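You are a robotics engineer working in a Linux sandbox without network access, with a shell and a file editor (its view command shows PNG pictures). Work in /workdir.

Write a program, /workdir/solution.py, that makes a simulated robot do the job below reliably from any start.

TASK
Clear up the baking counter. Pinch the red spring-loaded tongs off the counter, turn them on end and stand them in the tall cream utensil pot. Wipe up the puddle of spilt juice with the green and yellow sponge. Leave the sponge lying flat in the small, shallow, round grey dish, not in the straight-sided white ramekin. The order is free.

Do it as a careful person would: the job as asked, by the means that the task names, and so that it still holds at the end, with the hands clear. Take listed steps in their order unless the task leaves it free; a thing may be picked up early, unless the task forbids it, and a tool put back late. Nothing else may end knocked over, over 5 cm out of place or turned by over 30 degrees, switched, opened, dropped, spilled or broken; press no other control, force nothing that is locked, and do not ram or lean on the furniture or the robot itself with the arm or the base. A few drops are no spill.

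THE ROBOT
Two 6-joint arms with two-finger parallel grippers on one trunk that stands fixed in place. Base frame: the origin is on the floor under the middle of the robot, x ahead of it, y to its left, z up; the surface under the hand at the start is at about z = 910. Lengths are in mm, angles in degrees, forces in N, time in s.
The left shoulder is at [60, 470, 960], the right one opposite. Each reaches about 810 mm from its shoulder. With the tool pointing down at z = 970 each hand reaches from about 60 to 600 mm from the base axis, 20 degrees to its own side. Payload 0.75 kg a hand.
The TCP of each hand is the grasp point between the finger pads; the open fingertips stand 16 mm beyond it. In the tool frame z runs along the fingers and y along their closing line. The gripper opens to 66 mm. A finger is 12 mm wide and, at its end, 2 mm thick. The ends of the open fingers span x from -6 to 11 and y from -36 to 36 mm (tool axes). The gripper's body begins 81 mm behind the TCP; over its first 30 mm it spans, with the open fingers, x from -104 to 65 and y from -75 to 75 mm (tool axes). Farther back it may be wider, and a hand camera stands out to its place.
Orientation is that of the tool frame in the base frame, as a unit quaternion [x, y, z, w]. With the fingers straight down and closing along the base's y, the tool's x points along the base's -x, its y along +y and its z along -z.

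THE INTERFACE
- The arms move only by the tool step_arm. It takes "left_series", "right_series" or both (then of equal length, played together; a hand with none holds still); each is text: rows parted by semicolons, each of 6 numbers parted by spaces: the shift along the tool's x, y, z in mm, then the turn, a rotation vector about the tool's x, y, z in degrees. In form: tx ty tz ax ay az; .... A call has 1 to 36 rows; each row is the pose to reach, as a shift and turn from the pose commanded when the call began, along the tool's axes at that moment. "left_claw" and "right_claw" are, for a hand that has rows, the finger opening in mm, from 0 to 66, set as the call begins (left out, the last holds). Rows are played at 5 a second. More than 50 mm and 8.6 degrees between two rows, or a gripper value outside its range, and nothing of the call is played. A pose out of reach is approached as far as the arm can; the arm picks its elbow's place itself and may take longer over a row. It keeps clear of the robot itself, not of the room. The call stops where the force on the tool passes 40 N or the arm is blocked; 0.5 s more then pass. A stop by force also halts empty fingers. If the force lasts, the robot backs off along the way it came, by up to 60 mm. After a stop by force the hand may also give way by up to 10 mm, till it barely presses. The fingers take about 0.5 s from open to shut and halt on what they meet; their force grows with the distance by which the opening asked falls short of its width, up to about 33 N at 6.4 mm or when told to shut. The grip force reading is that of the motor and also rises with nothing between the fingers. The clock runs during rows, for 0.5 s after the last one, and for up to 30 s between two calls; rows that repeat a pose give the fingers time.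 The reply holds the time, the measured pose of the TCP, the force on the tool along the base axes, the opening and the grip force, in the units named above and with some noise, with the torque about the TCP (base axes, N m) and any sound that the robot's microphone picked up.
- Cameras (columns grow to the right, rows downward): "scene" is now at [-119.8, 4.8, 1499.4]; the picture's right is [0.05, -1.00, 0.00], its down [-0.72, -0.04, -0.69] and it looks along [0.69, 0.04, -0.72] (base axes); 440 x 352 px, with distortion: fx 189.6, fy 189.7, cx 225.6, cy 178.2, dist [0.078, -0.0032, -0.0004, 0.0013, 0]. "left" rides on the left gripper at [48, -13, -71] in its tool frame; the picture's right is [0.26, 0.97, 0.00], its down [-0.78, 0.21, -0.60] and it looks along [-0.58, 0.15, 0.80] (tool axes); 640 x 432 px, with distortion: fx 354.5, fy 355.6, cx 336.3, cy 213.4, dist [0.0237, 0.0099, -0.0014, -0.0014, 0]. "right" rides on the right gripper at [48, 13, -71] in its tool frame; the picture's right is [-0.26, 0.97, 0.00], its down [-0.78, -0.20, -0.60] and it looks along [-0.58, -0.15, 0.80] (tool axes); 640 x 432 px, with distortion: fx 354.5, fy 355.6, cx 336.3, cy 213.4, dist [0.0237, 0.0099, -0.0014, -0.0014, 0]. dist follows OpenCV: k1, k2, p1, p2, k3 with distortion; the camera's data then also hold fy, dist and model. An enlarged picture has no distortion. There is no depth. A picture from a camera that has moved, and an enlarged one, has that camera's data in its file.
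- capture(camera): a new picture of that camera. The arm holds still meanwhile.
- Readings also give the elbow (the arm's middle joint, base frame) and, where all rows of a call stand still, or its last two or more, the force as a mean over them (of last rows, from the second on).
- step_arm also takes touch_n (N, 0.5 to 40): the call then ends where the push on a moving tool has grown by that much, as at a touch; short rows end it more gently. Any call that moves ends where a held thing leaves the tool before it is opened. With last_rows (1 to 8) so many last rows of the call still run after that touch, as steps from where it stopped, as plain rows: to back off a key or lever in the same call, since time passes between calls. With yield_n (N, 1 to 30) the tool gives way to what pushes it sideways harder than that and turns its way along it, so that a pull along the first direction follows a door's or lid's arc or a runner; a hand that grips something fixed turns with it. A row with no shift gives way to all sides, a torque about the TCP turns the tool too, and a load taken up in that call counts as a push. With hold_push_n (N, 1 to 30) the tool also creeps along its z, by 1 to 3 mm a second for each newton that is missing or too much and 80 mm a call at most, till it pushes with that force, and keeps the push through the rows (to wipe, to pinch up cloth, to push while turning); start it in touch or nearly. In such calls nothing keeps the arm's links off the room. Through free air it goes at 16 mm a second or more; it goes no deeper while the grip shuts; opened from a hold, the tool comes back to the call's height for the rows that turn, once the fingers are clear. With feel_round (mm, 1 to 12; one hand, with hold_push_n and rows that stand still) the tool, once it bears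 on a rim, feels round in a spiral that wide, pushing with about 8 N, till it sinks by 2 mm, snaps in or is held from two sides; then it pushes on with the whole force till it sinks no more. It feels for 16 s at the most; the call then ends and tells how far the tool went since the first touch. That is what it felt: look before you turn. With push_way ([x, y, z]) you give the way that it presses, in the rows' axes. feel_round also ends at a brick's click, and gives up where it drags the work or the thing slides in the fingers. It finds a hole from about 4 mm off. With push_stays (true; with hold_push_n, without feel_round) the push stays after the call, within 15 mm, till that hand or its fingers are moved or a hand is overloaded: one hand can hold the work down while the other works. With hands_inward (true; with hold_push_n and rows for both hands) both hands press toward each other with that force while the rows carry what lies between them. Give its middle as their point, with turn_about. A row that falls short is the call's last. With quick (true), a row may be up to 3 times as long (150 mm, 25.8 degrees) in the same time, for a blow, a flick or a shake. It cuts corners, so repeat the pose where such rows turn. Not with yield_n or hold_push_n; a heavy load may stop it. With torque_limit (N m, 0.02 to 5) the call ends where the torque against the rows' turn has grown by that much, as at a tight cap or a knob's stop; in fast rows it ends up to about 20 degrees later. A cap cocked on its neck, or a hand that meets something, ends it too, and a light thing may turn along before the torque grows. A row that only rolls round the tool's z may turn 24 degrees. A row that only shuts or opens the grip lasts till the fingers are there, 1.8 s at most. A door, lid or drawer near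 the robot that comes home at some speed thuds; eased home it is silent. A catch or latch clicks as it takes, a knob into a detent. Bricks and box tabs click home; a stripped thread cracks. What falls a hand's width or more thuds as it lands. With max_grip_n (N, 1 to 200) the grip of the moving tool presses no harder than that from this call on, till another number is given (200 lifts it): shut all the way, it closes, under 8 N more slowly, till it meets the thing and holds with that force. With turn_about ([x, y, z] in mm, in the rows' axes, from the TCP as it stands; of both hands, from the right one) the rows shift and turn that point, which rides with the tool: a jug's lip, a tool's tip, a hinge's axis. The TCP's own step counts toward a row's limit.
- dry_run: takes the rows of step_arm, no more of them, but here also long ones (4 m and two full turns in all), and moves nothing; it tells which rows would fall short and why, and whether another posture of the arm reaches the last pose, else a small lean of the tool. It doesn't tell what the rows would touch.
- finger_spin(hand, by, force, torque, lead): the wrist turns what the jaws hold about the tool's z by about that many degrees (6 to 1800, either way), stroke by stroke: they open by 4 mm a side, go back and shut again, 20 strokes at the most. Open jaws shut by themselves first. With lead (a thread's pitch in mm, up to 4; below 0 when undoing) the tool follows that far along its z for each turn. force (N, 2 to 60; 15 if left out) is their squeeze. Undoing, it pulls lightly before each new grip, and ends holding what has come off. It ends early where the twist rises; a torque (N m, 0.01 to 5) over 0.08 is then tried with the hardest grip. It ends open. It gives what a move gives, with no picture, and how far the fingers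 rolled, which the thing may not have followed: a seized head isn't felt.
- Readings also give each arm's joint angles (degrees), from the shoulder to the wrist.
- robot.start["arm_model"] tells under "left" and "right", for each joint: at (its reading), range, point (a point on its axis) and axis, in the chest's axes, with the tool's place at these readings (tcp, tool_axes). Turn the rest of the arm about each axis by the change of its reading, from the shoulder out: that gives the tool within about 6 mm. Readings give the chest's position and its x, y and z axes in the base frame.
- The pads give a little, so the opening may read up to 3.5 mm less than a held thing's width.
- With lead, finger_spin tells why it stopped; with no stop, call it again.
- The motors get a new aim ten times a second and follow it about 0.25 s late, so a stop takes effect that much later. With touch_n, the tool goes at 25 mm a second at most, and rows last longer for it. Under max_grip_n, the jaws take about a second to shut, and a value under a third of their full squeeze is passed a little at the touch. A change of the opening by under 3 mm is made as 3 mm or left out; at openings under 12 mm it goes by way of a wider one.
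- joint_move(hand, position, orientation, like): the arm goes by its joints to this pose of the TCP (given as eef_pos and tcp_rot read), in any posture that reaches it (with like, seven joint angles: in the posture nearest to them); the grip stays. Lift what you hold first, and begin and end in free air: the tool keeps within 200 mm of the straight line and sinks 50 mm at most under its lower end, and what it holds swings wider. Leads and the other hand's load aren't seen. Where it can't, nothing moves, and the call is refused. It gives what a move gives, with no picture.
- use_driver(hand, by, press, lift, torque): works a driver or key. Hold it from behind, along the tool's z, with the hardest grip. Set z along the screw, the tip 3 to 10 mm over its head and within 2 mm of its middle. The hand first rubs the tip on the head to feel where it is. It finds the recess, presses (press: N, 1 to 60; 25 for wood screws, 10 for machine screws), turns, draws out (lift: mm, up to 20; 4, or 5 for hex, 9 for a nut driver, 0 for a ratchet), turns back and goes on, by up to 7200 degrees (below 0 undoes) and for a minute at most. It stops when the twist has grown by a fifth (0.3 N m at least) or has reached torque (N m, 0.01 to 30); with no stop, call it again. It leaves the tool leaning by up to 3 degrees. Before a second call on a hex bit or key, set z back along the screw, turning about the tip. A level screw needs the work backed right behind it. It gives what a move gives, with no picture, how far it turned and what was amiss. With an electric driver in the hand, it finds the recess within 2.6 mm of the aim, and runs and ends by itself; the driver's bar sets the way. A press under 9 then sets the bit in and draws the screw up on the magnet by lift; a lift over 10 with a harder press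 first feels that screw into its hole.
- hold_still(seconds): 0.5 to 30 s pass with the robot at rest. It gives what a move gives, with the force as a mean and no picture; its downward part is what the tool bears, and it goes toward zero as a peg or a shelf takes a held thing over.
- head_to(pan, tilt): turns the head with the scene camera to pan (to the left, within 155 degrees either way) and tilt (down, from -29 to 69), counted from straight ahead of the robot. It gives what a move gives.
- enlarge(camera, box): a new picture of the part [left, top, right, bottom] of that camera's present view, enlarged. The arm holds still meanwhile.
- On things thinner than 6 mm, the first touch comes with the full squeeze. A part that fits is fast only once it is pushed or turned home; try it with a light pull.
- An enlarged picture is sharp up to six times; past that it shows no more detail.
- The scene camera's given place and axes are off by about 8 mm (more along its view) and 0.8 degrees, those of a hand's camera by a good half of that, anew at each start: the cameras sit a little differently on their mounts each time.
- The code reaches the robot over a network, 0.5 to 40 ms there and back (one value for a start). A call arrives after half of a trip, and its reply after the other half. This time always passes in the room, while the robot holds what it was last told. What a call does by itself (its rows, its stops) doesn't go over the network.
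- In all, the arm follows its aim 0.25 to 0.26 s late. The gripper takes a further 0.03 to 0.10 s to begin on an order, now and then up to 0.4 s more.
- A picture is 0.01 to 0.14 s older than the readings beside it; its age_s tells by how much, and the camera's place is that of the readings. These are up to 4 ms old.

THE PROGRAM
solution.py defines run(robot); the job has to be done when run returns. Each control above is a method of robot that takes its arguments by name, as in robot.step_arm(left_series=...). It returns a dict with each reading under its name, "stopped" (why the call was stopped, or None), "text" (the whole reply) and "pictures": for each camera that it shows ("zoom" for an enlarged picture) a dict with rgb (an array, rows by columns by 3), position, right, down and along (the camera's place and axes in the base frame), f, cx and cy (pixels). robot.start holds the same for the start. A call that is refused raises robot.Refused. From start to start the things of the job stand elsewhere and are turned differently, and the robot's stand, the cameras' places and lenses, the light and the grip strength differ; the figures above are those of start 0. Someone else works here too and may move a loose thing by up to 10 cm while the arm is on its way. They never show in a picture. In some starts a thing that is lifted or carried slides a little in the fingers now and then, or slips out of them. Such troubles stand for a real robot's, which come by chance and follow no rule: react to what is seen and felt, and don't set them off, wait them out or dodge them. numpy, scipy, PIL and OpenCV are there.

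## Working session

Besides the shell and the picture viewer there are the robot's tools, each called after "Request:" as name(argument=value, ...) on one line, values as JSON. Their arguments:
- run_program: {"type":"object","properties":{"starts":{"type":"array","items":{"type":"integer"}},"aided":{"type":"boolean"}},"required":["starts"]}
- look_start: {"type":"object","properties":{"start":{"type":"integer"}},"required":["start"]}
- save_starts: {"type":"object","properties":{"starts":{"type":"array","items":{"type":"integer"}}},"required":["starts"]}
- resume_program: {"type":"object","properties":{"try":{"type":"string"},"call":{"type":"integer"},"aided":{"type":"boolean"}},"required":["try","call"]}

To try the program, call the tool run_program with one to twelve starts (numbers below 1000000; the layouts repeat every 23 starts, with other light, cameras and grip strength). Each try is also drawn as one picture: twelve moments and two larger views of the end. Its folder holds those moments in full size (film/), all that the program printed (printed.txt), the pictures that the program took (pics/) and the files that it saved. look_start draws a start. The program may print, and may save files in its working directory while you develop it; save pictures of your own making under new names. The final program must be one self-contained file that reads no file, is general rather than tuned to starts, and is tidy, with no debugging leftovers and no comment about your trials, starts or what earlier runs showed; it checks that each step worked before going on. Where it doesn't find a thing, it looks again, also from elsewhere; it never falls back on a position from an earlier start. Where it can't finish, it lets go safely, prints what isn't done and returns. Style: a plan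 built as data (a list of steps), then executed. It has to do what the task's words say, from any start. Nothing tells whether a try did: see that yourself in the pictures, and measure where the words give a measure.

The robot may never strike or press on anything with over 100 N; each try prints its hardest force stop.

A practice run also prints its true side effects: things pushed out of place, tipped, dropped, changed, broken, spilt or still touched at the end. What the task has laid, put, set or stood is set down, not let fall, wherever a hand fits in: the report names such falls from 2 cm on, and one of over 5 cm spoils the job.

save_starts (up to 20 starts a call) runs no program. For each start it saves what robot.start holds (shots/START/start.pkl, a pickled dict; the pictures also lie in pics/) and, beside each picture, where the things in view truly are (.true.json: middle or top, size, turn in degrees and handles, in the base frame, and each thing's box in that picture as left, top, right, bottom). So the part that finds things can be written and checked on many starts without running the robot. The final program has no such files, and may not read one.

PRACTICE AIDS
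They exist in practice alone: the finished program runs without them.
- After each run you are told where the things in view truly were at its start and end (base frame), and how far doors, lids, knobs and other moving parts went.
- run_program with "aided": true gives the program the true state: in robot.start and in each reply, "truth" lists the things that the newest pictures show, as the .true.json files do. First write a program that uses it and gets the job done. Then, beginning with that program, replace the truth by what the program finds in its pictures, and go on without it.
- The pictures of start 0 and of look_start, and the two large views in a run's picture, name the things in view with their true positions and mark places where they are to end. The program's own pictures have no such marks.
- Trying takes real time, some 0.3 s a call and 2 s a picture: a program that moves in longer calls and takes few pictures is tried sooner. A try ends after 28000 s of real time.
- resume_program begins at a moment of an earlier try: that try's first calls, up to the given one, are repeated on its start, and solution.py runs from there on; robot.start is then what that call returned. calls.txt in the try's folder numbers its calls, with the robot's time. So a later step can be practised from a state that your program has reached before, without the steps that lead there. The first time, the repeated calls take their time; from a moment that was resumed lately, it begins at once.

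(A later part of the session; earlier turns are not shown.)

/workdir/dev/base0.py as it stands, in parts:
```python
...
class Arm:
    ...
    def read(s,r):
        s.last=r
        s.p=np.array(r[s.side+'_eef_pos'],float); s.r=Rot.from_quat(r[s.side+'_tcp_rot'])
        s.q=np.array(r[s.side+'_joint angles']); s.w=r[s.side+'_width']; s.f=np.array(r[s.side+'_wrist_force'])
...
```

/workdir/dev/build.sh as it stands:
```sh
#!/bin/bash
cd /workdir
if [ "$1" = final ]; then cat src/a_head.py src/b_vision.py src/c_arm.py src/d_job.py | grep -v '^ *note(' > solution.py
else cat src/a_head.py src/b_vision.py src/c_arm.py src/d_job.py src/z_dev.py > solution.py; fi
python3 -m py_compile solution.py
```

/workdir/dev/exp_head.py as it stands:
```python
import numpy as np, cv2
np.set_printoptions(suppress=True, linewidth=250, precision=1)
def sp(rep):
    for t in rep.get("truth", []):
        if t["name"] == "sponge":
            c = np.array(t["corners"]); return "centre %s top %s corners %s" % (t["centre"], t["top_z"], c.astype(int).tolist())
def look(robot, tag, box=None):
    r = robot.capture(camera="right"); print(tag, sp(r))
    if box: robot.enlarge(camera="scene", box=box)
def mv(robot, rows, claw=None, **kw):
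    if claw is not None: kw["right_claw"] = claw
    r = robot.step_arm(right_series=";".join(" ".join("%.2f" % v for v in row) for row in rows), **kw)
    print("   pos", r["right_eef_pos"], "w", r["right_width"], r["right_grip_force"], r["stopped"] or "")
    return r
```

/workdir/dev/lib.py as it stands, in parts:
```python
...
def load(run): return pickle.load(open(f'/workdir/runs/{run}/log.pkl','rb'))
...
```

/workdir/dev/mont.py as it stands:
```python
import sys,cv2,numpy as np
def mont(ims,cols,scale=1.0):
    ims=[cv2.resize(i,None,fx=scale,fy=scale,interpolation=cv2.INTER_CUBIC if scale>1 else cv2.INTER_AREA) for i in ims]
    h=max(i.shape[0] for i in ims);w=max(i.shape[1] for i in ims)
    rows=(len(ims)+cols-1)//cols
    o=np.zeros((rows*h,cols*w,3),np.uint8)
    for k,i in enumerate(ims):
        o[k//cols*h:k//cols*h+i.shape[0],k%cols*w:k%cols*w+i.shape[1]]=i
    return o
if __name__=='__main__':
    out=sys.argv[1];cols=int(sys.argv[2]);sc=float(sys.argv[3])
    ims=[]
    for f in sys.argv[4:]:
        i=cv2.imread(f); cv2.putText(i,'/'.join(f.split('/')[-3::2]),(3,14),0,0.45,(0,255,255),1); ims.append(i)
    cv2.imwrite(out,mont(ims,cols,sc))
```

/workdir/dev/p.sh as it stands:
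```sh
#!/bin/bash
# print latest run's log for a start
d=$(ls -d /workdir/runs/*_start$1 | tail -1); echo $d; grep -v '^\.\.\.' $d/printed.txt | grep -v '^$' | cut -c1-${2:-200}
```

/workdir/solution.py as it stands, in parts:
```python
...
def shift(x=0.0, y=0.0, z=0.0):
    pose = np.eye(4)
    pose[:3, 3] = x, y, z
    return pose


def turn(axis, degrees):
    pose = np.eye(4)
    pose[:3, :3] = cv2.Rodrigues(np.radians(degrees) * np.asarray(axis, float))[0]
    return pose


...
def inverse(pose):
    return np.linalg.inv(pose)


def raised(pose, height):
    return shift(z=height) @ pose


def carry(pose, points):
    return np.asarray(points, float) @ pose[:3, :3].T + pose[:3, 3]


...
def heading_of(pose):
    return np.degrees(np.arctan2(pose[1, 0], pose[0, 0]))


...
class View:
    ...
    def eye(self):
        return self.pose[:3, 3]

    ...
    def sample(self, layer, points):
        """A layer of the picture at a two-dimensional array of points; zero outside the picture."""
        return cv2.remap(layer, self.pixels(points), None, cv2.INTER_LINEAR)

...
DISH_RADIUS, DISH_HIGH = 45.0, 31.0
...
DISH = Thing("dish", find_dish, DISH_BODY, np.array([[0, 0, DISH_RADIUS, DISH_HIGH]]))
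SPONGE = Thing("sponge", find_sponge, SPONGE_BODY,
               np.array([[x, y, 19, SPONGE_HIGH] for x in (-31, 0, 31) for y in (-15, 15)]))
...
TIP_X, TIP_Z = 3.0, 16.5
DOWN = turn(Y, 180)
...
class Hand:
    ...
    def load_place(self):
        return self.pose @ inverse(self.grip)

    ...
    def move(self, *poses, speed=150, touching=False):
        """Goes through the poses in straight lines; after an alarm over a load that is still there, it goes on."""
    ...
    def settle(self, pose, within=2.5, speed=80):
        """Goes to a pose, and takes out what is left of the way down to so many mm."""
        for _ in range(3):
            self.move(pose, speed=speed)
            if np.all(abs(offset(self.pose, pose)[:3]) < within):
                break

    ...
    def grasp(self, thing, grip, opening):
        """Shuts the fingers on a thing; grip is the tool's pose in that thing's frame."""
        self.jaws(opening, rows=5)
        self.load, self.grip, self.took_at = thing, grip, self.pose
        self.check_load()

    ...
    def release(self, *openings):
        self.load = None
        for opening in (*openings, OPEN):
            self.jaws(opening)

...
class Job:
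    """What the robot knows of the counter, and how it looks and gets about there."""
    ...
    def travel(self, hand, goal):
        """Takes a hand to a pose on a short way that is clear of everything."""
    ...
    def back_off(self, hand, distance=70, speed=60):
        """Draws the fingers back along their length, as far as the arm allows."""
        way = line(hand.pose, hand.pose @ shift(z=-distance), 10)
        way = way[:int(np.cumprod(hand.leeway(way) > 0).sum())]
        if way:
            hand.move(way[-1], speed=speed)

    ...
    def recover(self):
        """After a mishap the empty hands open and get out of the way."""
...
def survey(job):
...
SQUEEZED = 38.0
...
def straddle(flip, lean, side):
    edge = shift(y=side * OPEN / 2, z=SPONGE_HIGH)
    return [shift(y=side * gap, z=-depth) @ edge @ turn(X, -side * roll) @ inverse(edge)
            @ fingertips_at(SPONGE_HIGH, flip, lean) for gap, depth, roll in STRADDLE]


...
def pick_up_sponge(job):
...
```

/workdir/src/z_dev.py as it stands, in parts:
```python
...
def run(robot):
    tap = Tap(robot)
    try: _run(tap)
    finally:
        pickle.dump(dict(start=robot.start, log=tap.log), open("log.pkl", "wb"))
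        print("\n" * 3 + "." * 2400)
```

Request:
run_program(starts=[1,4,6], aided=true)

```text
start 1: the program ran to its end; ended at 199 s after 152 calls; force stops 0; side effects: none; picture: runs/019_start1/film.png
truly, at the start (base frame, mm): tongs middle [293.0, 231.0, 925.0], turned -125.0 degrees; utensil pot middle [421.0, 14.0, 975.0], turned 68.0 degrees; sponge middle [450.0, -120.0, 926.0]; soap dish middle [450.0, -262.0, 926.0], turned -106.0 degrees; egg steamer lid middle [426.0, -630.0, 1024.0], turned to -0.0 degrees (shut 0.0, open 95.0); egg steamer switch middle [327.0, -618.0, 937.0], turned to 0.0 degrees (shut 0.0, open 16.0); egg steamer middle [431.0, -630.0, 949.0], turned -90.0 degrees; orange half middle [575.0, -425.0, 931.0], turned -90.0 degrees; stand mixer beater middle [660.0, 450.0, 1041.0], turned to 0.0 degrees (shut 0.0, open 180.0); mixer bowl middle [660.0, 432.0, 1026.0], turned -90.0 degrees; orange half middle [595.0, -345.0, 931.0], turned -90.0 degrees; flat plate middle [605.0, -390.0, 912.0], turned -90.0 degrees; juice glass middle [630.0, -560.0, 953.0], turned -90.0 degrees; orange half middle [650.0, -400.0, 931.0], turned -90.0 degrees; egg middle [568.0, -212.0, 934.0], turned -176.0 degrees; stand mixer head middle [741.0, 450.0, 1196.0], turned to -0.0 degrees (shut 0.0, open 50.0)
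truly, at the end (base frame, mm): tongs middle [293.0, 231.0, 925.0], turned -125.0 degrees; utensil pot middle [421.0, 14.0, 975.0], turned 68.0 degrees; sponge middle [422.0, -276.0, 958.0]; soap dish middle [450.0, -262.0, 926.0], turned -106.0 degrees; egg steamer lid middle [426.0, -630.0, 1024.0], turned to -0.0 degrees (shut 0.0, open 95.0); egg steamer switch middle [327.0, -618.0, 937.0], turned to 0.0 degrees (shut 0.0, open 16.0); egg steamer middle [431.0, -630.0, 949.0], turned -90.0 degrees; orange half middle [575.0, -425.0, 931.0], turned -90.0 degrees; orange half middle [595.0, -345.0, 931.0], turned -90.0 degrees; stand mixer beater middle [660.0, 450.0, 1041.0], turned to 0.0 degrees (shut 0.0, open 180.0); mixer bowl middle [660.0, 432.0, 1026.0], turned -90.0 degrees; flat plate middle [605.0, -390.0, 912.0], turned -90.0 degrees; egg middle [568.0, -212.0, 934.0], turned -176.0 degrees; orange half middle [650.0, -400.0, 931.0], turned -90.0 degrees; egg middle [567.0, -155.0, 934.0], turned 147.0 degrees; egg dish middle [585.0, -181.0, 921.0], turned -90.0 degrees
truly, parts that move: egg steamer lid turns from 0 (shut) to 95 (open) degrees: -0 at the start, -0 to -0 on the way, -0 at the end; egg steamer switch turns from 0 (shut) to 16 (open) degrees: 0 at the start, 0 to 0 on the way, 0 at the end; stand mixer beater turns from 0 (shut) to 180 (open) degrees: 0 at the start, 0 to 0 on the way, 0 at the end; stand mixer head turns from 0 (shut) to 50 (open) degrees: -0 at the start, -0 to -0 on the way, -0 at the end; kitchen scale tare button slides from 0 (shut) to 2 (open) mm: -0 at the start, -0 to -0 on the way, -0 at the end; scone ring drawer slides from 0 (shut) to 359 (open) mm: 0 at the start, 0 to 0 on the way, 0 at the end
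0.9] lag [-2.1 -2.8  2.4] f [9.1, 5.0, 5.2] w 65.9 0.1 
   left [ 2.5 -0.3 -0.9  0.1  0.1 -0.1]



.............................................................................................................................................................................................................................................................................................................................................................................................................................................................................................................................................................................................................................................................................................................................................................................................................................................................................................................................................................................................................................................................................................................................................................................................................................................................................................................................................................................................................................................................................................................................................................................................................................................................................................................................................................................................................................................................................................................................................................................................................................................................................................................................................................................................................................................................................................................................................................................................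...................................................................................................

start 4: the program ran to its end; ended at 370 s after 252 calls; force stops 0; side effects: none; picture: runs/019_start4/film.png
truly, at the start (base frame, mm): tongs middle [373.0, 159.0, 925.0], turned -160.0 degrees; utensil pot middle [361.0, -32.0, 975.0], turned -164.0 degrees; sponge middle [500.0, -170.0, 926.0]; soap dish middle [367.0, -333.0, 926.0], turned -122.0 degrees; stand mixer beater middle [710.0, 400.0, 1041.0], turned to 0.0 degrees (shut 0.0, open 180.0); egg middle [618.0, -262.0, 934.0], turned -176.0 degrees; mixer bowl middle [710.0, 382.0, 1026.0], turned -90.0 degrees; egg middle [617.0, -205.0, 934.0], turned 147.0 degrees
truly, at the end (base frame, mm): tongs middle [373.0, 159.0, 925.0], turned -160.0 degrees; utensil pot middle [361.0, -32.0, 975.0], turned -164.0 degrees; sponge middle [393.0, -327.0, 958.0]; soap dish middle [367.0, -333.0, 926.0], turned -122.0 degrees; egg steamer switch middle [377.0, -668.0, 937.0], turned to 0.0 degrees (shut 0.0, open 16.0); egg steamer lid middle [476.0, -680.0, 1024.0], turned to -0.0 degrees (shut 0.0, open 95.0); egg steamer middle [481.0, -680.0, 949.0], turned -90.0 degrees; orange half middle [625.0, -475.0, 931.0], turned -90.0 degrees; orange half middle [645.0, -395.0, 931.0], turned -90.0 degrees; egg middle [618.0, -262.0, 934.0], turned -176.0 degrees; stand mixer beater middle [710.0, 400.0, 1041.0], turned to 0.0 degrees (shut 0.0, open 180.0); flat plate middle [655.0, -440.0, 912.0], turned -90.0 degrees; mixer bowl middle [710.0, 382.0, 1026.0], turned -90.0 degrees; egg middle [617.0, -205.0, 934.0], turned 147.0 degrees
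truly, parts that move: stand mixer beater turns from 0 (shut) to 180 (open) degrees: 0 at the start, 0 to 0 on the way, 0 at the end; kitchen scale tare button slides from 0 (shut) to 2 (open) mm: -0 at the start, -0 to -0 on the way, -0 at the end; scone ring drawer slides from 0 (shut) to 359 (open) mm: 0 at the start, 0 to 0 on the way, 0 at the end; tea towel drawer slides from 0 (shut) to 359 (open) mm: 0 at the start, 0 to 0 on the way, 0 at the end; egg steamer switch turns from 0 (shut) to 16 (open) degrees: 0 at the start, 0 to 0 on the way, 0 at the end; egg steamer lid turns from 0 (shut) to 95 (open) degrees: -0 at the start, -0 to -0 on the way, -0 at the end
.8] lag [-1.5 -0.5  5.6] f [2.5, 2.2, -8.4] w 65.7 0.1 
   left [ 0.8  0.2 -1.8 -0.4  0.3  0.1]



...................................................................................................................................................................................................................................................................................................................................................................................................................................................................................................................................................................................................................................................................................................................................................................................................................................................................................................................................................................................................................................................................................................................................................................................................................................................................................................................................................................................................................................................................................................................................................................................................................................................................................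.............................................................................................................................................................................................................................................................................................................................................................................................................................................................................................................................................................................................................................................................................................................................................................................................................

start 6: the program ran to its end; ended at 390 s after 251 calls; force stops 0; side effects: none; picture: runs/019_start6/film.png
truly, at the start (base frame, mm): tongs middle [380.0, 89.0, 925.0], turned -163.0 degrees; utensil pot middle [450.0, -50.0, 975.0], turned -90.0 degrees; sponge middle [499.0, -182.0, 926.0]; soap dish middle [411.0, -359.0, 926.0], turned 132.0 degrees; stand mixer beater middle [710.0, 400.0, 1041.0], turned to 0.0 degrees (shut 0.0, open 180.0); mixer bowl middle [710.0, 382.0, 1026.0], turned -90.0 degrees
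truly, at the end (base frame, mm): tongs middle [380.0, 89.0, 925.0], turned -163.0 degrees; utensil pot middle [450.0, -50.0, 975.0], turned -90.0 degrees; sponge middle [412.0, -360.0, 958.0]; soap dish middle [411.0, -359.0, 926.0], turned 132.0 degrees; egg steamer switch middle [377.0, -668.0, 937.0], turned to 0.0 degrees (shut 0.0, open 16.0); egg steamer lid middle [476.0, -680.0, 1024.0], turned to -0.0 degrees (shut 0.0, open 95.0); egg steamer middle [481.0, -680.0, 949.0], turned -90.0 degrees; orange half middle [625.0, -475.0, 931.0], turned -90.0 degrees; egg middle [618.0, -262.0, 934.0], turned -176.0 degrees; orange half middle [645.0, -395.0, 931.0], turned -90.0 degrees; stand mixer beater middle [710.0, 400.0, 1041.0], turned to 0.0 degrees (shut 0.0, open 180.0); flat plate middle [655.0, -440.0, 912.0], turned -90.0 degrees; egg middle [617.0, -205.0, 934.0], turned 147.0 degrees; mixer bowl middle [710.0, 382.0, 1026.0], turned -90.0 degrees; scone ring drawer middle [507.0, -340.0, 755.0], slid to 0.0 (shut 0.0, open 359.0); egg dish middle [635.0, -231.0, 921.0], turned -90.0 degrees
truly, parts that move: stand mixer beater turns from 0 (shut) to 180 (open) degrees: 0 at the start, 0 to 0 on the way, 0 at the end; scone ring drawer slides from 0 (shut) to 359 (open) mm: 0 at the start, 0 to 0 on the way, 0 at the end; kitchen scale tare button slides from 0 (shut) to 2 (open) mm: -0 at the start, -0 to -0 on the way, -0 at the end; tea towel drawer slides from 0 (shut) to 359 (open) mm: 0 at the start, 0 to 0 on the way, 0 at the end; egg steamer switch turns from 0 (shut) to 16 (open) degrees: 0 at the start, 0 to 0 on the way, 0 at the end; egg steamer lid turns from 0 (shut) to 95 (open) degrees: -0 at the start, -0 to -0 on the way, -0 at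 the end
. ] lag [-2.2 -0.   1.1] f [10.3, 4.3, 5.8] w 65.8 0.1 
   left [ 2.5  0.8 -1.  -0.3  0.4 -0.3]



....................................................................................................................................................................................................................................................................................................................................................................................................................................................................................................................................................................................................................................................................................................................................................................................................................................................................................................................................................................................................................................................................................................................................................................................................................................................................................................................................................................................................................................................................................................................................................................................................................................................................................................................................................................................................................................................................................................................................................................................................................................................................................................................................................................................................................................................................................................................................................................................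............................................................................................................
```

```bash
cd /workdir; sed -i 's/"\." \* 2400/"." * 2500/' src/z_dev.py; for s in 1 4 6; do echo "--- $s"; dev/p.sh $s 120 | grep 'cycle\|truth sponge\|Could not\|sponge plan\|in dish\|^no \|held sponge' | sed 's/None None//; s/ None//; s/truth sponge//; s/\.0//g; s/ \+/ /g' | tr '\n' '|' | sed 's/#####/\n/g'; echo; done
```

```text
--- 1
 #2 [450, -120, 926] 942|
 cycle 0|sponge plan (180, 5, 1)| #19 [460, -121, 943] 961| #33 [431, -135, 962] 981| #35 [431, -134, 962] 981| #48 [432, -132, 961] 980| #51 [444, -260, 968] 987| held sponge [-4.5 3.2 -6.3] 0.8| #57 [468, -253, 958] 973|sponge in dish [18.4 9.5 31. ]|Could not the sponge does not lie flat in the dish|
 cycle 1|sponge plan (180, 10, -1)| #73 [454, -255, 980] 998| #75 [448, -263, 973] 991| held sponge [-2.3 2. -3.4] 0.83| #81 [422, -276, 958] 973|Could not the sponge does not lie flat in the dish|
 cycle 2|sponge plan (0, 0, 1)|sponge plan (0, 0, -1)|sponge plan (0, 0, -1)|sponge plan (0, 0, -1)|Could not the sponge does not stay where it is seen|
 cycle 3|sponge plan (0, 0, -1)|sponge plan (0, 0, -1)|sponge plan (0, 0, -1)|sponge plan (0, 0, -1)|Could not the sponge does not stay where it is seen|
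 cycle 4|sponge plan (0, 0, -1)|sponge plan (0, 0, -1)|sponge plan (0, 0, -1)|sponge plan (0, 0, -1)|Could not the sponge does not stay where it is seen|
 cycle 5|sponge plan (0, 0, -1)|sponge plan (0, 0, -1)|sponge plan (0, 0, -1)|sponge plan (0, 0, -1)|Could not the sponge does not stay where it is seen|
 cycle 6|sponge plan (0, 0, -1)|sponge plan (0, 0, -1)|sponge plan (0, 0, -1)|sponge plan (0, 0, -1)|Could not the sponge does not stay where it is seen|
--- 4
 #2 [500, -170, 926] 942|
 cycle 0|sponge plan (0, 0, 1)| #19 [512, -168, 949] 966| #33 [484, -187, 966] 983| #34 [484, -187, 966] 984| #48 [485, -187, 965] 982| #51 [369, -336, 976] 994| held sponge [-0.8 -1.2 0. ] 0.82| #57 [369, -334, 958] 973|sponge in dish [ 3.1 0.3 31. ]|
 cycle 1|sponge plan (0, 0, -1)| #72 [380, -333, 980] 997| #74 [367, -336, 975] 993| held sponge [-2.9 -1.9 -1.5] 0.78| #80 [370, -334, 958] 973|sponge in dish [ 4.1 -0. 31. ]|
 cycle 2|sponge plan (0, 0, -1)| #94 [382, -334, 977] 995| #96 [367, -335, 974] 992| held sponge [-2.9 -1. -2. ] 0.76| #102 [369, -334, 958] 973|sponge in dish [ 3.3 0.1 31. ]|
 cycle 3|sponge plan (0, 0, -1)| #116 [380, -334, 978] 995| #130 [481, -185, 963] 980| #145 [481, -186, 964] 982| #148 [368, -336, 975] 993| held sponge [-2.9 -1.6 -1.6] 0.78| #154 [369, -334, 958] 973|sponge in dish [ 3.6 0.4 31. ]|
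 cycle 4|sponge plan (0, 0, -1)| #169 [381, -333, 977] 995| #171 [366, -333, 975] 992| held sponge [-3.3 -0.4 -2.7] 0.8| #177 [370, -335, 958] 973|sponge in dish [ 3.6 -0.3 31. ]|
 cycle 5|sponge plan (0, 0, -1)| #191 [380, -333, 977] 994| #193 [368, -337, 975] 993| held sponge [-3.3 -2. -1.7] 0.8| #199 [370, -334, 958] 973|sponge in dish [ 3.7 0.6 31. ]|
 cycle 6|sponge plan (0, 0, -1)| #213 [379, -333, 978] 995| #227 [480, -185, 963] 981| #242 [481, -187, 964] 982| #245 [366, -338, 975] 993| held sponge [-3. -2.5 -1.2] 0.76| #251 [393, -327, 958] 973|sponge in dish [26.6 7.7 31. ]|Could not the sponge does not lie flat in the dish|
--- 6
 #2 [499, -182, 926] 942|
 cycle 0|sponge plan (180, 10, 1)| #19 [509, -185, 949] 968| #20 [509, -185, 950] 968| #33 [481, -187, 968] 987| #48 [481, -187, 962] 980| #49 [481, -187, 962] 981| #51 [414, -359, 974] 992| held sponge [-0.1 0.3 -0.4] 0.73| #57 [415, -363, 958] 973|sponge in dish [ 5.2 -3. 31. ]|
 cycle 1|sponge plan (0, 0, 1)| #71 [423, -365, 975] 992| #73 [411, -356, 975] 993| held sponge [-2.1 3.5 -4.5] 0.83| #79 [411, -362, 958] 973|sponge in dish [ 0.9 -4.5 31. ]|
 cycle 2|sponge plan (0, 0, 1)| #93 [421, -362, 977] 994| #95 [409, -359, 976] 994| held sponge [-2.1 0.9 -2.6] 0.83| #101 [414, -361, 958] 973|sponge in dish [ 2.6 -3.2 31. ]|
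 cycle 3|sponge plan (0, 0, 1)| #116 [422, -361, 977] 994| #117 [422, -360, 977] 994| #130 [479, -185, 965] 983| #145 [479, -188, 970] 989| #148 [407, -358, 974] 992| held sponge [-1.2 0.5 -1.5] 0.73| #154 [411, -358, 958] 973|sponge in dish [ 1.8 1.5 31. ]|
 cycle 4|sponge plan (0, 0, -1)| #168 [419, -362, 978] 995| #170 [410, -359, 975] 993| held sponge [-2.6 -0.1 -2.4] 0.78| #176 [429, -365, 958] 973|sponge in dish [19.8 -5.2 31. ]|Could not the sponge does not lie flat in the dish|
 cycle 5|sponge plan (0, 0, -1)| #190 [439, -368, 976] 993| #192 [408, -360, 974] 992| held sponge [-2.4 -0.4 -2.1] 0.76| #198 [412, -360, 958] 973|sponge in dish [ 2.3 -0.8 31. ]|
 cycle 6|sponge plan (0, 0, -1)| #212 [421, -364, 976] 994| #226 [479, -188, 963] 981| #241 [478, -187, 965] 983| #244 [411, -358, 972] 990| held sponge [-2.8 0.5 -3. ] 0.75| #250 [412, -360, 958] 973|sponge in dish [ 2.8 -0.5 31. ]|
```

```bash
cd /workdir && dev/p.sh 1 150 | grep -v 'cheapest\|^travel\|sponge fit' | awk '/held sponge/{f=1} f{print} /sponge in dish/{if(f) exit}'; python3 - <<'EOF'
import pickle
L=pickle.load(open(f'runs/019_start1/log.pkl','rb'))['log']
rows=L[54][1]['right_series'].split(';'); print(len(rows)); print(rows)
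open('solution.py','w').write(open('dev/exp_head.py').read()+'''
ROWS=np.array(%r)
from scipy.spatial.transform import Rotation as R
def P(r):
    m=np.eye(4); m[:3,:3]=R.from_rotvec(r[3:],degrees=True).as_matrix(); m[:3,3]=r[:3]; return m
def U(m): return np.r_[m[:3,3],R.from_matrix(m[:3,:3]).as_rotvec(degrees=True)]
def run(robot):
    box=[255,120,328,179]
    look(robot,"open",box); cur=np.eye(4)
    for a,b in ((0,10),(10,15),(15,18),(18,21),(21,len(ROWS))):
        mv(robot,[U(np.linalg.inv(cur)@P(r)) for r in ROWS[a:b]]); cur=P(ROWS[b-1]); look(robot,"up%%d"%%b,box)
    for k in range(3):
        mv(robot,[[0,0,-6,0,0,0]]); look(robot,"more",box)
''' % [[float(v) for v in r.split()] for r in rows])
EOF
```

```text
   held sponge [-4.5  3.2 -6.3] 0.8
   dish shows [ 0.6 -0.9] 0.67
play 52 right 2 -> [ 439.7 -273.7  982.4] lag [1.3 1.  2.1] f [-8.0, -2.9, -0.4] w 39.4 6.1 
   left [-1.4 -2.4 -0.4 -0.3 -0.   0. ]
play 53 right 5 -> [ 439.2 -274.6  971.7] lag [-1.9 -1.4 -4.3] f [3.9, 1.6, 7.1] w 39.4 6.7 
   left [-0.9 -1.5 -2.7 -0.3  0.3  0.2]
play 54 right 3 -> [ 439.  -274.7  969.6] lag [-1.7 -1.3 -2.2] f [-4.7, -1.3, 0.2] w 65.9 0.1 
play 55 right 25 -> [ 438.9 -276.  1001.1] lag [-1.  -1.8 16.6] f [0.1, -0.2, -9.0] w 65.9 0.0 
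   left [ 0.1 -1.6  0.4  0.1 -0.3 -0.2]
play 56 right 6 -> [ 439.1 -279.  1042.7] lag [-2.3 -2.5 14.6] f [0.0, 0.3, -8.0] w 65.9 0.0 
   left [ 0.  -0.5 -1.8 -0.1  0.1  0. ]
   #57 truth sponge [468.0, -253.0, 958.0] None None 973.0 None
look right error [-14.7 -10.8  -1.1   0.4   2.3  -3.5] at [ 435.4 -276.7 1042. ]
find sponge [ 452.3 -259.   941. ] 99.8 moved 28.6
sponge in dish [18.4  9.5 31. ]
25
['-0.65 -1.58 -0.81 0.46 -0.19 -0.00', '0.09 -0.49 -5.75 -0.16 0.08 -0.04', '0.84 0.60 -10.69 -0.78 0.34 -0.08', '1.58 1.69 -15.63 -1.40 0.60 -0.12', '2.33 2.78 -20.57 -2.03 0.86 -0.16', '2.29 2.78 -22.17 -2.03 0.86 -0.16', '2.25 2.77 -23.77 -2.03 0.86 -0.16', '2.21 2.76 -25.37 -2.03 0.86 -0.16', '2.17 2.75 -26.98 -2.03 0.86 -0.16', '2.68 2.50 -28.54 -2.02 0.87 -0.24', '2.64 2.49 -30.15 -2.02 0.86 -0.24', '2.60 2.48 -31.75 -2.02 0.86 -0.24', '2.56 2.48 -33.35 -2.02 0.86 -0.24', '2.52 2.47 -34.95 -2.02 0.86 -0.24', '2.48 2.46 -36.55 -2.02 0.86 -0.24', '2.44 2.45 -38.15 -2.02 0.86 -0.24', '2.40 2.44 -39.75 -2.02 0.86 -0.25', '2.36 2.44 -41.36 -2.02 0.86 -0.25', '2.32 2.43 -42.96 -2.02 0.86 -0.25', '2.28 2.42 -44.56 -2.02 0.86 -0.25', '2.25 2.41 -46.16 -2.02 0.86 -0.25', '2.21 2.40 -47.76 -2.02 0.86 -0.25', '2.17 2.40 -49.36 -2.02 0.86 -0.25', '2.15 2.39 -50.16 -2.02 0.86 -0.25', '2.15 2.39 -50.16 -2.02 0.86 -0.25']
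```

Request:
resume_program(try="019_start1", call=54, aided=true)

```text
start 1: the program ran to its end; ended at 73 s after 26 calls; force stops 0; side effects: none; picture: runs/020_start1/film.png
truly, at the start (base frame, mm): tongs middle [293.0, 231.0, 925.0], turned -125.0 degrees; utensil pot middle [421.0, 14.0, 975.0], turned 68.0 degrees; sponge middle [450.0, -120.0, 926.0]; soap dish middle [450.0, -262.0, 926.0], turned -106.0 degrees; egg steamer lid middle [426.0, -630.0, 1024.0], turned to -0.0 degrees (shut 0.0, open 95.0); egg steamer switch middle [327.0, -618.0, 937.0], turned to 0.0 degrees (shut 0.0, open 16.0); egg steamer middle [431.0, -630.0, 949.0], turned -90.0 degrees; orange half middle [575.0, -425.0, 931.0], turned -90.0 degrees; stand mixer beater middle [660.0, 450.0, 1041.0], turned to 0.0 degrees (shut 0.0, open 180.0); mixer bowl middle [660.0, 432.0, 1026.0], turned -90.0 degrees; orange half middle [595.0, -345.0, 931.0], turned -90.0 degrees; flat plate middle [605.0, -390.0, 912.0], turned -90.0 degrees; juice glass middle [630.0, -560.0, 953.0], turned -90.0 degrees; orange half middle [650.0, -400.0, 931.0], turned -90.0 degrees; egg middle [568.0, -212.0, 934.0], turned -176.0 degrees; stand mixer head middle [741.0, 450.0, 1196.0], turned to -0.0 degrees (shut 0.0, open 50.0)
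truly, at the end (base frame, mm): tongs middle [293.0, 231.0, 925.0], turned -125.0 degrees; utensil pot middle [421.0, 14.0, 975.0], turned 68.0 degrees; sponge middle [449.0, -261.0, 958.0]; soap dish middle [450.0, -262.0, 926.0], turned -106.0 degrees; egg middle [568.0, -212.0, 934.0], turned -176.0 degrees; egg middle [567.0, -155.0, 934.0], turned 147.0 degrees; orange half middle [595.0, -345.0, 931.0], turned -90.0 degrees; egg dish middle [585.0, -181.0, 921.0], turned -90.0 degrees; egg middle [618.0, -215.0, 934.0], turned 158.0 degrees; orange half middle [575.0, -425.0, 931.0], turned -90.0 degrees; egg middle [618.0, -153.0, 934.0], turned 160.0 degrees; flat plate middle [605.0, -390.0, 912.0], turned -90.0 degrees; orange half middle [650.0, -400.0, 931.0], turned -90.0 degrees; scone ring drawer middle [457.0, -290.0, 755.0], slid to 0.0 (shut 0.0, open 359.0); ramekin middle [740.0, -180.0, 935.0], turned -90.0 degrees; ramekin middle [770.0, -280.0, 935.0], turned -90.0 degrees
truly, parts that move: egg steamer lid turns from 0 (shut) to 95 (open) degrees: -0 at the start, -0 to -0 on the way, -0 at the end; egg steamer switch turns from 0 (shut) to 16 (open) degrees: 0 at the start, 0 to 0 on the way, 0 at the end; stand mixer beater turns from 0 (shut) to 180 (open) degrees: 0 at the start, 0 to 0 on the way, 0 at the end; stand mixer head turns from 0 (shut) to 50 (open) degrees: -0 at the start, -0 to -0 on the way, -0 at the end; scone ring drawer slides from 0 (shut) to 359 (open) mm: 0 at the start, 0 to 0 on the way, 0 at the end; tea towel drawer slides from 0 (shut) to 359 (open) mm: 0 at the start, 0 to 0 on the way, 0 at the end
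open centre [450.0, -261.0, 958.0] top 973.0 corners [[480, -306, 945], [480, -216, 945], [420, -216, 945], [420, -305, 945]]
   pos [449.0, -262.6, 981.3] w 65.9 0.0 
up10 centre [449.0, -261.0, 958.0] top 973.0 corners [[479, -306, 945], [480, -217, 945], [420, -216, 945], [419, -306, 945]]
   pos [450.0, -262.4, 988.8] w 65.9 0.1 
up15 centre [449.0, -261.0, 958.0] top 973.0 corners [[479, -306, 945], [480, -217, 945], [420, -216, 945], [419, -306, 945]]
   pos [450.4, -262.4, 993.6] w 65.9 0.0 
up18 centre [449.0, -261.0, 958.0] top 973.0 corners [[479, -306, 945], [480, -217, 945], [420, -216, 945], [419, -306, 945]]
   pos [449.9, -262.9, 997.3] w 65.9 0.0 
up21 centre [449.0, -261.0, 958.0] top 973.0 corners [[479, -306, 945], [480, -217, 945], [420, -216, 945], [419, -306, 945]]
   pos [449.2, -263.5, 1000.5] w 65.9 0.0 
up25 centre [449.0, -261.0, 958.0] top 973.0 corners [[479, -306, 945], [480, -217, 945], [420, -216, 945], [419, -306, 945]]
   pos [448.8, -263.8, 1006.3] w 65.9 0.1 
more centre [449.0, -261.0, 958.0] top 973.0 corners [[479, -306, 945], [480, -217, 945], [420, -216, 945], [419, -306, 945]]
   pos [448.9, -264.1, 1012.7] w 65.9 0.0 
more centre [449.0, -261.0, 958.0] top 973.0 corners [[479, -306, 945], [480, -217, 945], [420, -216, 945], [419, -306, 945]]
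   pos [448.6, -265.0, 1018.8] w 65.9 0.0 
more centre [449.0, -261.0, 958.0] top 973.0 corners [[479, -306, 945], [480, -217, 945], [420, -216, 945], [419, -306, 945]]
```

```bash
cd /workdir && cat dev/exp_head.py - > solution.py <<'EOF'
def run(robot):
    box=[255,120,328,179]
    look(robot,"end",box)
    robot.hold_still(seconds=2)
    look(robot,"later",box)
EOF
```

```text
(no output)
```

Request:
resume_program(try="019_start1", call=55, aided=true)

```text
start 1: the program ran to its end; ended at 71 s after 5 calls; force stops 0; side effects: cubby sponge is still touched; picture: runs/021_start1/film.png
truly, at the start (base frame, mm): tongs middle [293.0, 231.0, 925.0], turned -125.0 degrees; utensil pot middle [421.0, 14.0, 975.0], turned 68.0 degrees; sponge middle [450.0, -120.0, 926.0]; soap dish middle [450.0, -262.0, 926.0], turned -106.0 degrees; egg steamer lid middle [426.0, -630.0, 1024.0], turned to -0.0 degrees (shut 0.0, open 95.0); egg steamer switch middle [327.0, -618.0, 937.0], turned to 0.0 degrees (shut 0.0, open 16.0); egg steamer middle [431.0, -630.0, 949.0], turned -90.0 degrees; orange half middle [575.0, -425.0, 931.0], turned -90.0 degrees; stand mixer beater middle [660.0, 450.0, 1041.0], turned to 0.0 degrees (shut 0.0, open 180.0); mixer bowl middle [660.0, 432.0, 1026.0], turned -90.0 degrees; orange half middle [595.0, -345.0, 931.0], turned -90.0 degrees; flat plate middle [605.0, -390.0, 912.0], turned -90.0 degrees; juice glass middle [630.0, -560.0, 953.0], turned -90.0 degrees; orange half middle [650.0, -400.0, 931.0], turned -90.0 degrees; egg middle [568.0, -212.0, 934.0], turned -176.0 degrees; stand mixer head middle [741.0, 450.0, 1196.0], turned to -0.0 degrees (shut 0.0, open 50.0)
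truly, at the end (base frame, mm): tongs middle [293.0, 231.0, 925.0], turned -125.0 degrees; utensil pot middle [421.0, 14.0, 975.0], turned 68.0 degrees; sponge middle [453.0, -260.0, 969.0]; soap dish middle [450.0, -262.0, 926.0], turned -106.0 degrees; egg middle [568.0, -212.0, 934.0], turned -176.0 degrees; egg middle [567.0, -155.0, 934.0], turned 147.0 degrees; egg dish middle [585.0, -181.0, 921.0], turned -90.0 degrees; orange half middle [595.0, -345.0, 931.0], turned -90.0 degrees; egg middle [618.0, -215.0, 934.0], turned 158.0 degrees; egg middle [618.0, -153.0, 934.0], turned 160.0 degrees; orange half middle [575.0, -425.0, 931.0], turned -90.0 degrees; flat plate middle [605.0, -390.0, 912.0], turned -90.0 degrees; scone ring drawer middle [457.0, -290.0, 755.0], slid to 0.0 (shut 0.0, open 359.0); orange half middle [650.0, -400.0, 931.0], turned -90.0 degrees; ramekin middle [740.0, -180.0, 935.0], turned -90.0 degrees; ramekin middle [770.0, -280.0, 935.0], turned -90.0 degrees
truly, parts that move: egg steamer lid turns from 0 (shut) to 95 (open) degrees: -0 at the start, -0 to -0 on the way, -0 at the end; egg steamer switch turns from 0 (shut) to 16 (open) degrees: 0 at the start, 0 to 0 on the way, 0 at the end; stand mixer beater turns from 0 (shut) to 180 (open) degrees: 0 at the start, 0 to 0 on the way, 0 at the end; stand mixer head turns from 0 (shut) to 50 (open) degrees: -0 at the start, -0 to -0 on the way, -0 at the end; scone ring drawer slides from 0 (shut) to 359 (open) mm: 0 at the start, 0 to 0 on the way, 0 at the end
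end centre [452.0, -260.0, 968.0] top 994.0 corners [[487, -301, 954], [481, -213, 968], [418, -219, 981], [423, -308, 968]]
later centre [453.0, -260.0, 969.0] top 996.0 corners [[489, -301, 955], [482, -213, 970], [418, -220, 982], [425, -308, 967]]
```

```bash
cd /workdir && python3 dev/mont.py view/m1.png 4 0.6 $(ls runs/021_start1/pics/*_right.png | tail -2) $(ls runs/020_start1/pics/*_right.png | tail -9 | head -2) $(ls runs/021_start1/pics/*_zoom.png | tail -2)  $(ls runs/020_start1/pics/*_zoom.png | tail -9 | head -2)
```

```text
(no output)
```

View /workdir/view/m1.png

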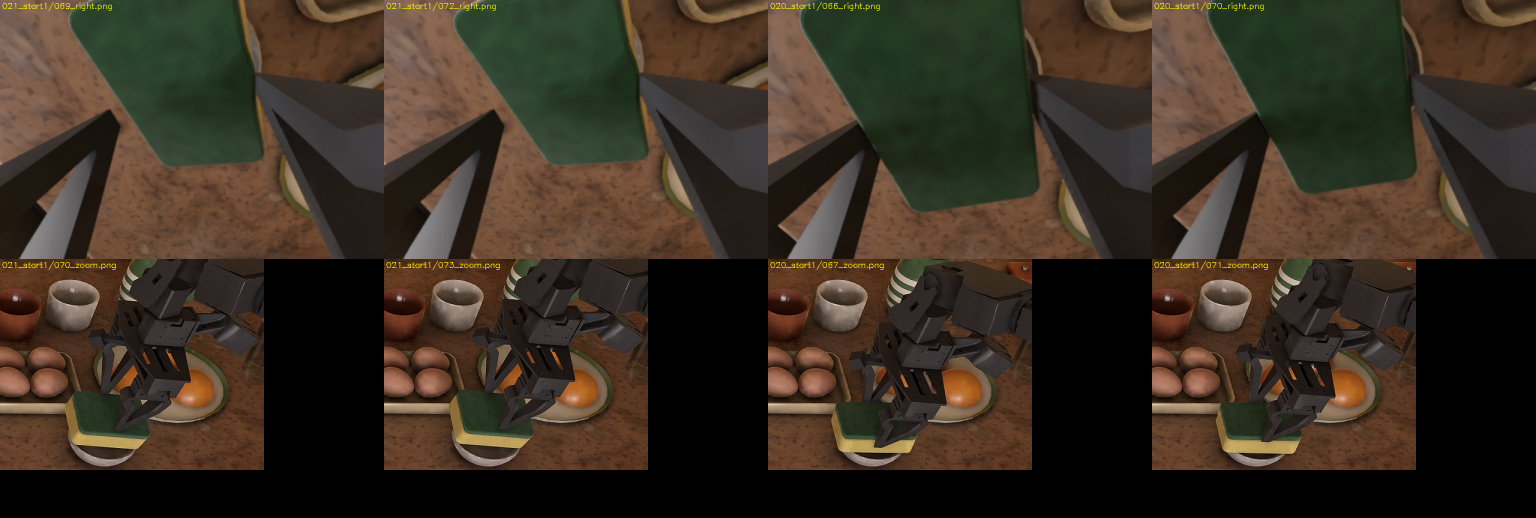

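```bash
cd /workdir && cat > dev/exp_rel.py <<'EOF'

import random
def note(*a): pass
def truth(robot, name):
    rep = robot.r.capture(camera="right")
    return next((t for t in rep["truth"] if t["name"] == name), None)

def rel(job, hand, k, side, base):
    up = lambda h, **kw: hand.move(raised(hand.pose, h), touching=True, **kw)
    if k in (0, 1): hand.release(); up(32, speed=8)
    elif k == 2:
        hand.release()
        for _ in range(5): up(6.4, speed=15)
    elif k == 3:
        hand.release(); up(13, speed=15)
        tip = hand.pose @ shift(TIP_X, 33, TIP_Z)
        hand.move(tip @ turn(X, 14) @ inverse(tip) @ hand.pose, speed=30, touching=True)
        hand.move(hand.pose @ shift(y=7), speed=20, touching=True); up(22, speed=40)
    elif k == 4: hand.release(); up(36, speed=200)
    elif k == 5: hand.release(); hand.move(raised(hand.pose @ shift(x=28), 32), speed=25, touching=True)

def _run(robot):
    job = Job(robot)
    survey(job)
    pick_up_sponge(job)
    hand = job.right
    lay = lambda h: job.places[DISH] @ turn(Z, heading) @ shift(z=DISH_HIGH + h) @ hand.grip
    heading = heading_of(hand.load_place)
    job.travel(hand, lay(20))
    d = next(t for t in robot.r.capture(camera="scene")["truth"] if t["name"] == "soap dish")["centre"]
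    off = job.places[DISH][:2, 3] - d[:2]
    order = [k for _ in range(4) for k in random.sample(range(6), 6)]
    hand.move(lay(-2), speed=40); hand.release(); job.back_off(hand, 32, 8); job.back_off(hand, 30)
    hand.look(job.counter)
    for k in order:
        try:
            t = truth(robot, "sponge")
            if t is None: t = next(t for t in robot.r.capture(camera="scene")["truth"] if t["name"] == "sponge")
            c = np.array(t["corners"])[:, :2]
            e = max((c[1] - c[0], c[2] - c[1]), key=length); h = np.degrees(np.arctan2(e[1], e[0]))
            h += 180 * round((heading - h) / 180)
            if t["top_z"] - t["centre"][2] > 19: print("RES stop, not flat", t); return
            place = shift(*(t["centre"][:2] + off), t["top_z"] - 31.5) @ turn(Z, h)
            job.places[SPONGE] = place
            side = random.choice((-1, 1)); flip = 0 if (inverse(place) @ hand.pose)[0, 0] < 0 else 180
            way = straddle(flip, 0, side)
            hand.move(place @ way[0]); hand.settle(place @ way[1]); hand.settle(place @ way[2], speed=40)
            for pose in way[3:]: hand.move(place @ pose, speed=40, touching=True)
            hand.grasp(SPONGE, shift(y=-way[-1][1, 3]) @ way[-1], 52 if k == 1 else SQUEEZED)
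            g = hand.grip_force
            hand.grip = raised(hand.grip, hand.pose[2, 3] - (place @ way[-1])[2, 3])
            hand.move(raised(hand.pose, 12 + 941 - place[2, 3]), lay(12), speed=80)
            hand.move(lay(-3), speed=30, touching=True)
            p0 = hand.load_place[:2, 3] - off
            rel(job, hand, k, side, None)
            t1 = truth(robot, "sponge")
            job.back_off(hand, 35)
            print("RES", k, "side", side, "flip", flip, "g", g, "top", t1["top_z"], "moved", np.array(t1["centre"][:2]) - p0, "HOOK" if t1["top_z"] > 976 else "")
        except Trouble as tr:
            print("RES", k, "trouble", tr); job.recover()
EOF
python3 - <<'EOF'
import sys; sys.path.insert(0,'/workdir')
from solution import *
EOF
bash dev/build.sh && cat dev/exp_rel.py >> solution.py && python3 -c "
import sys; sys.path.insert(0,'/workdir')
from solution import *
p=shift(z=100)@DOWN; tip=p@shift(TIP_X,33,TIP_Z); q=tip@turn(X,14)@inverse(tip)@p
print(carry(p,[[3,33,16.5],[3,-33,16.5]]),carry(q,[[3,33,16.5],[3,-33,16.5]]))"
```

```text
[[ -3.   33.   83.5]
 [ -3.  -33.   83.5]] [[ -3.   33.   83.5]
 [ -3.  -31.   99.5]]
```

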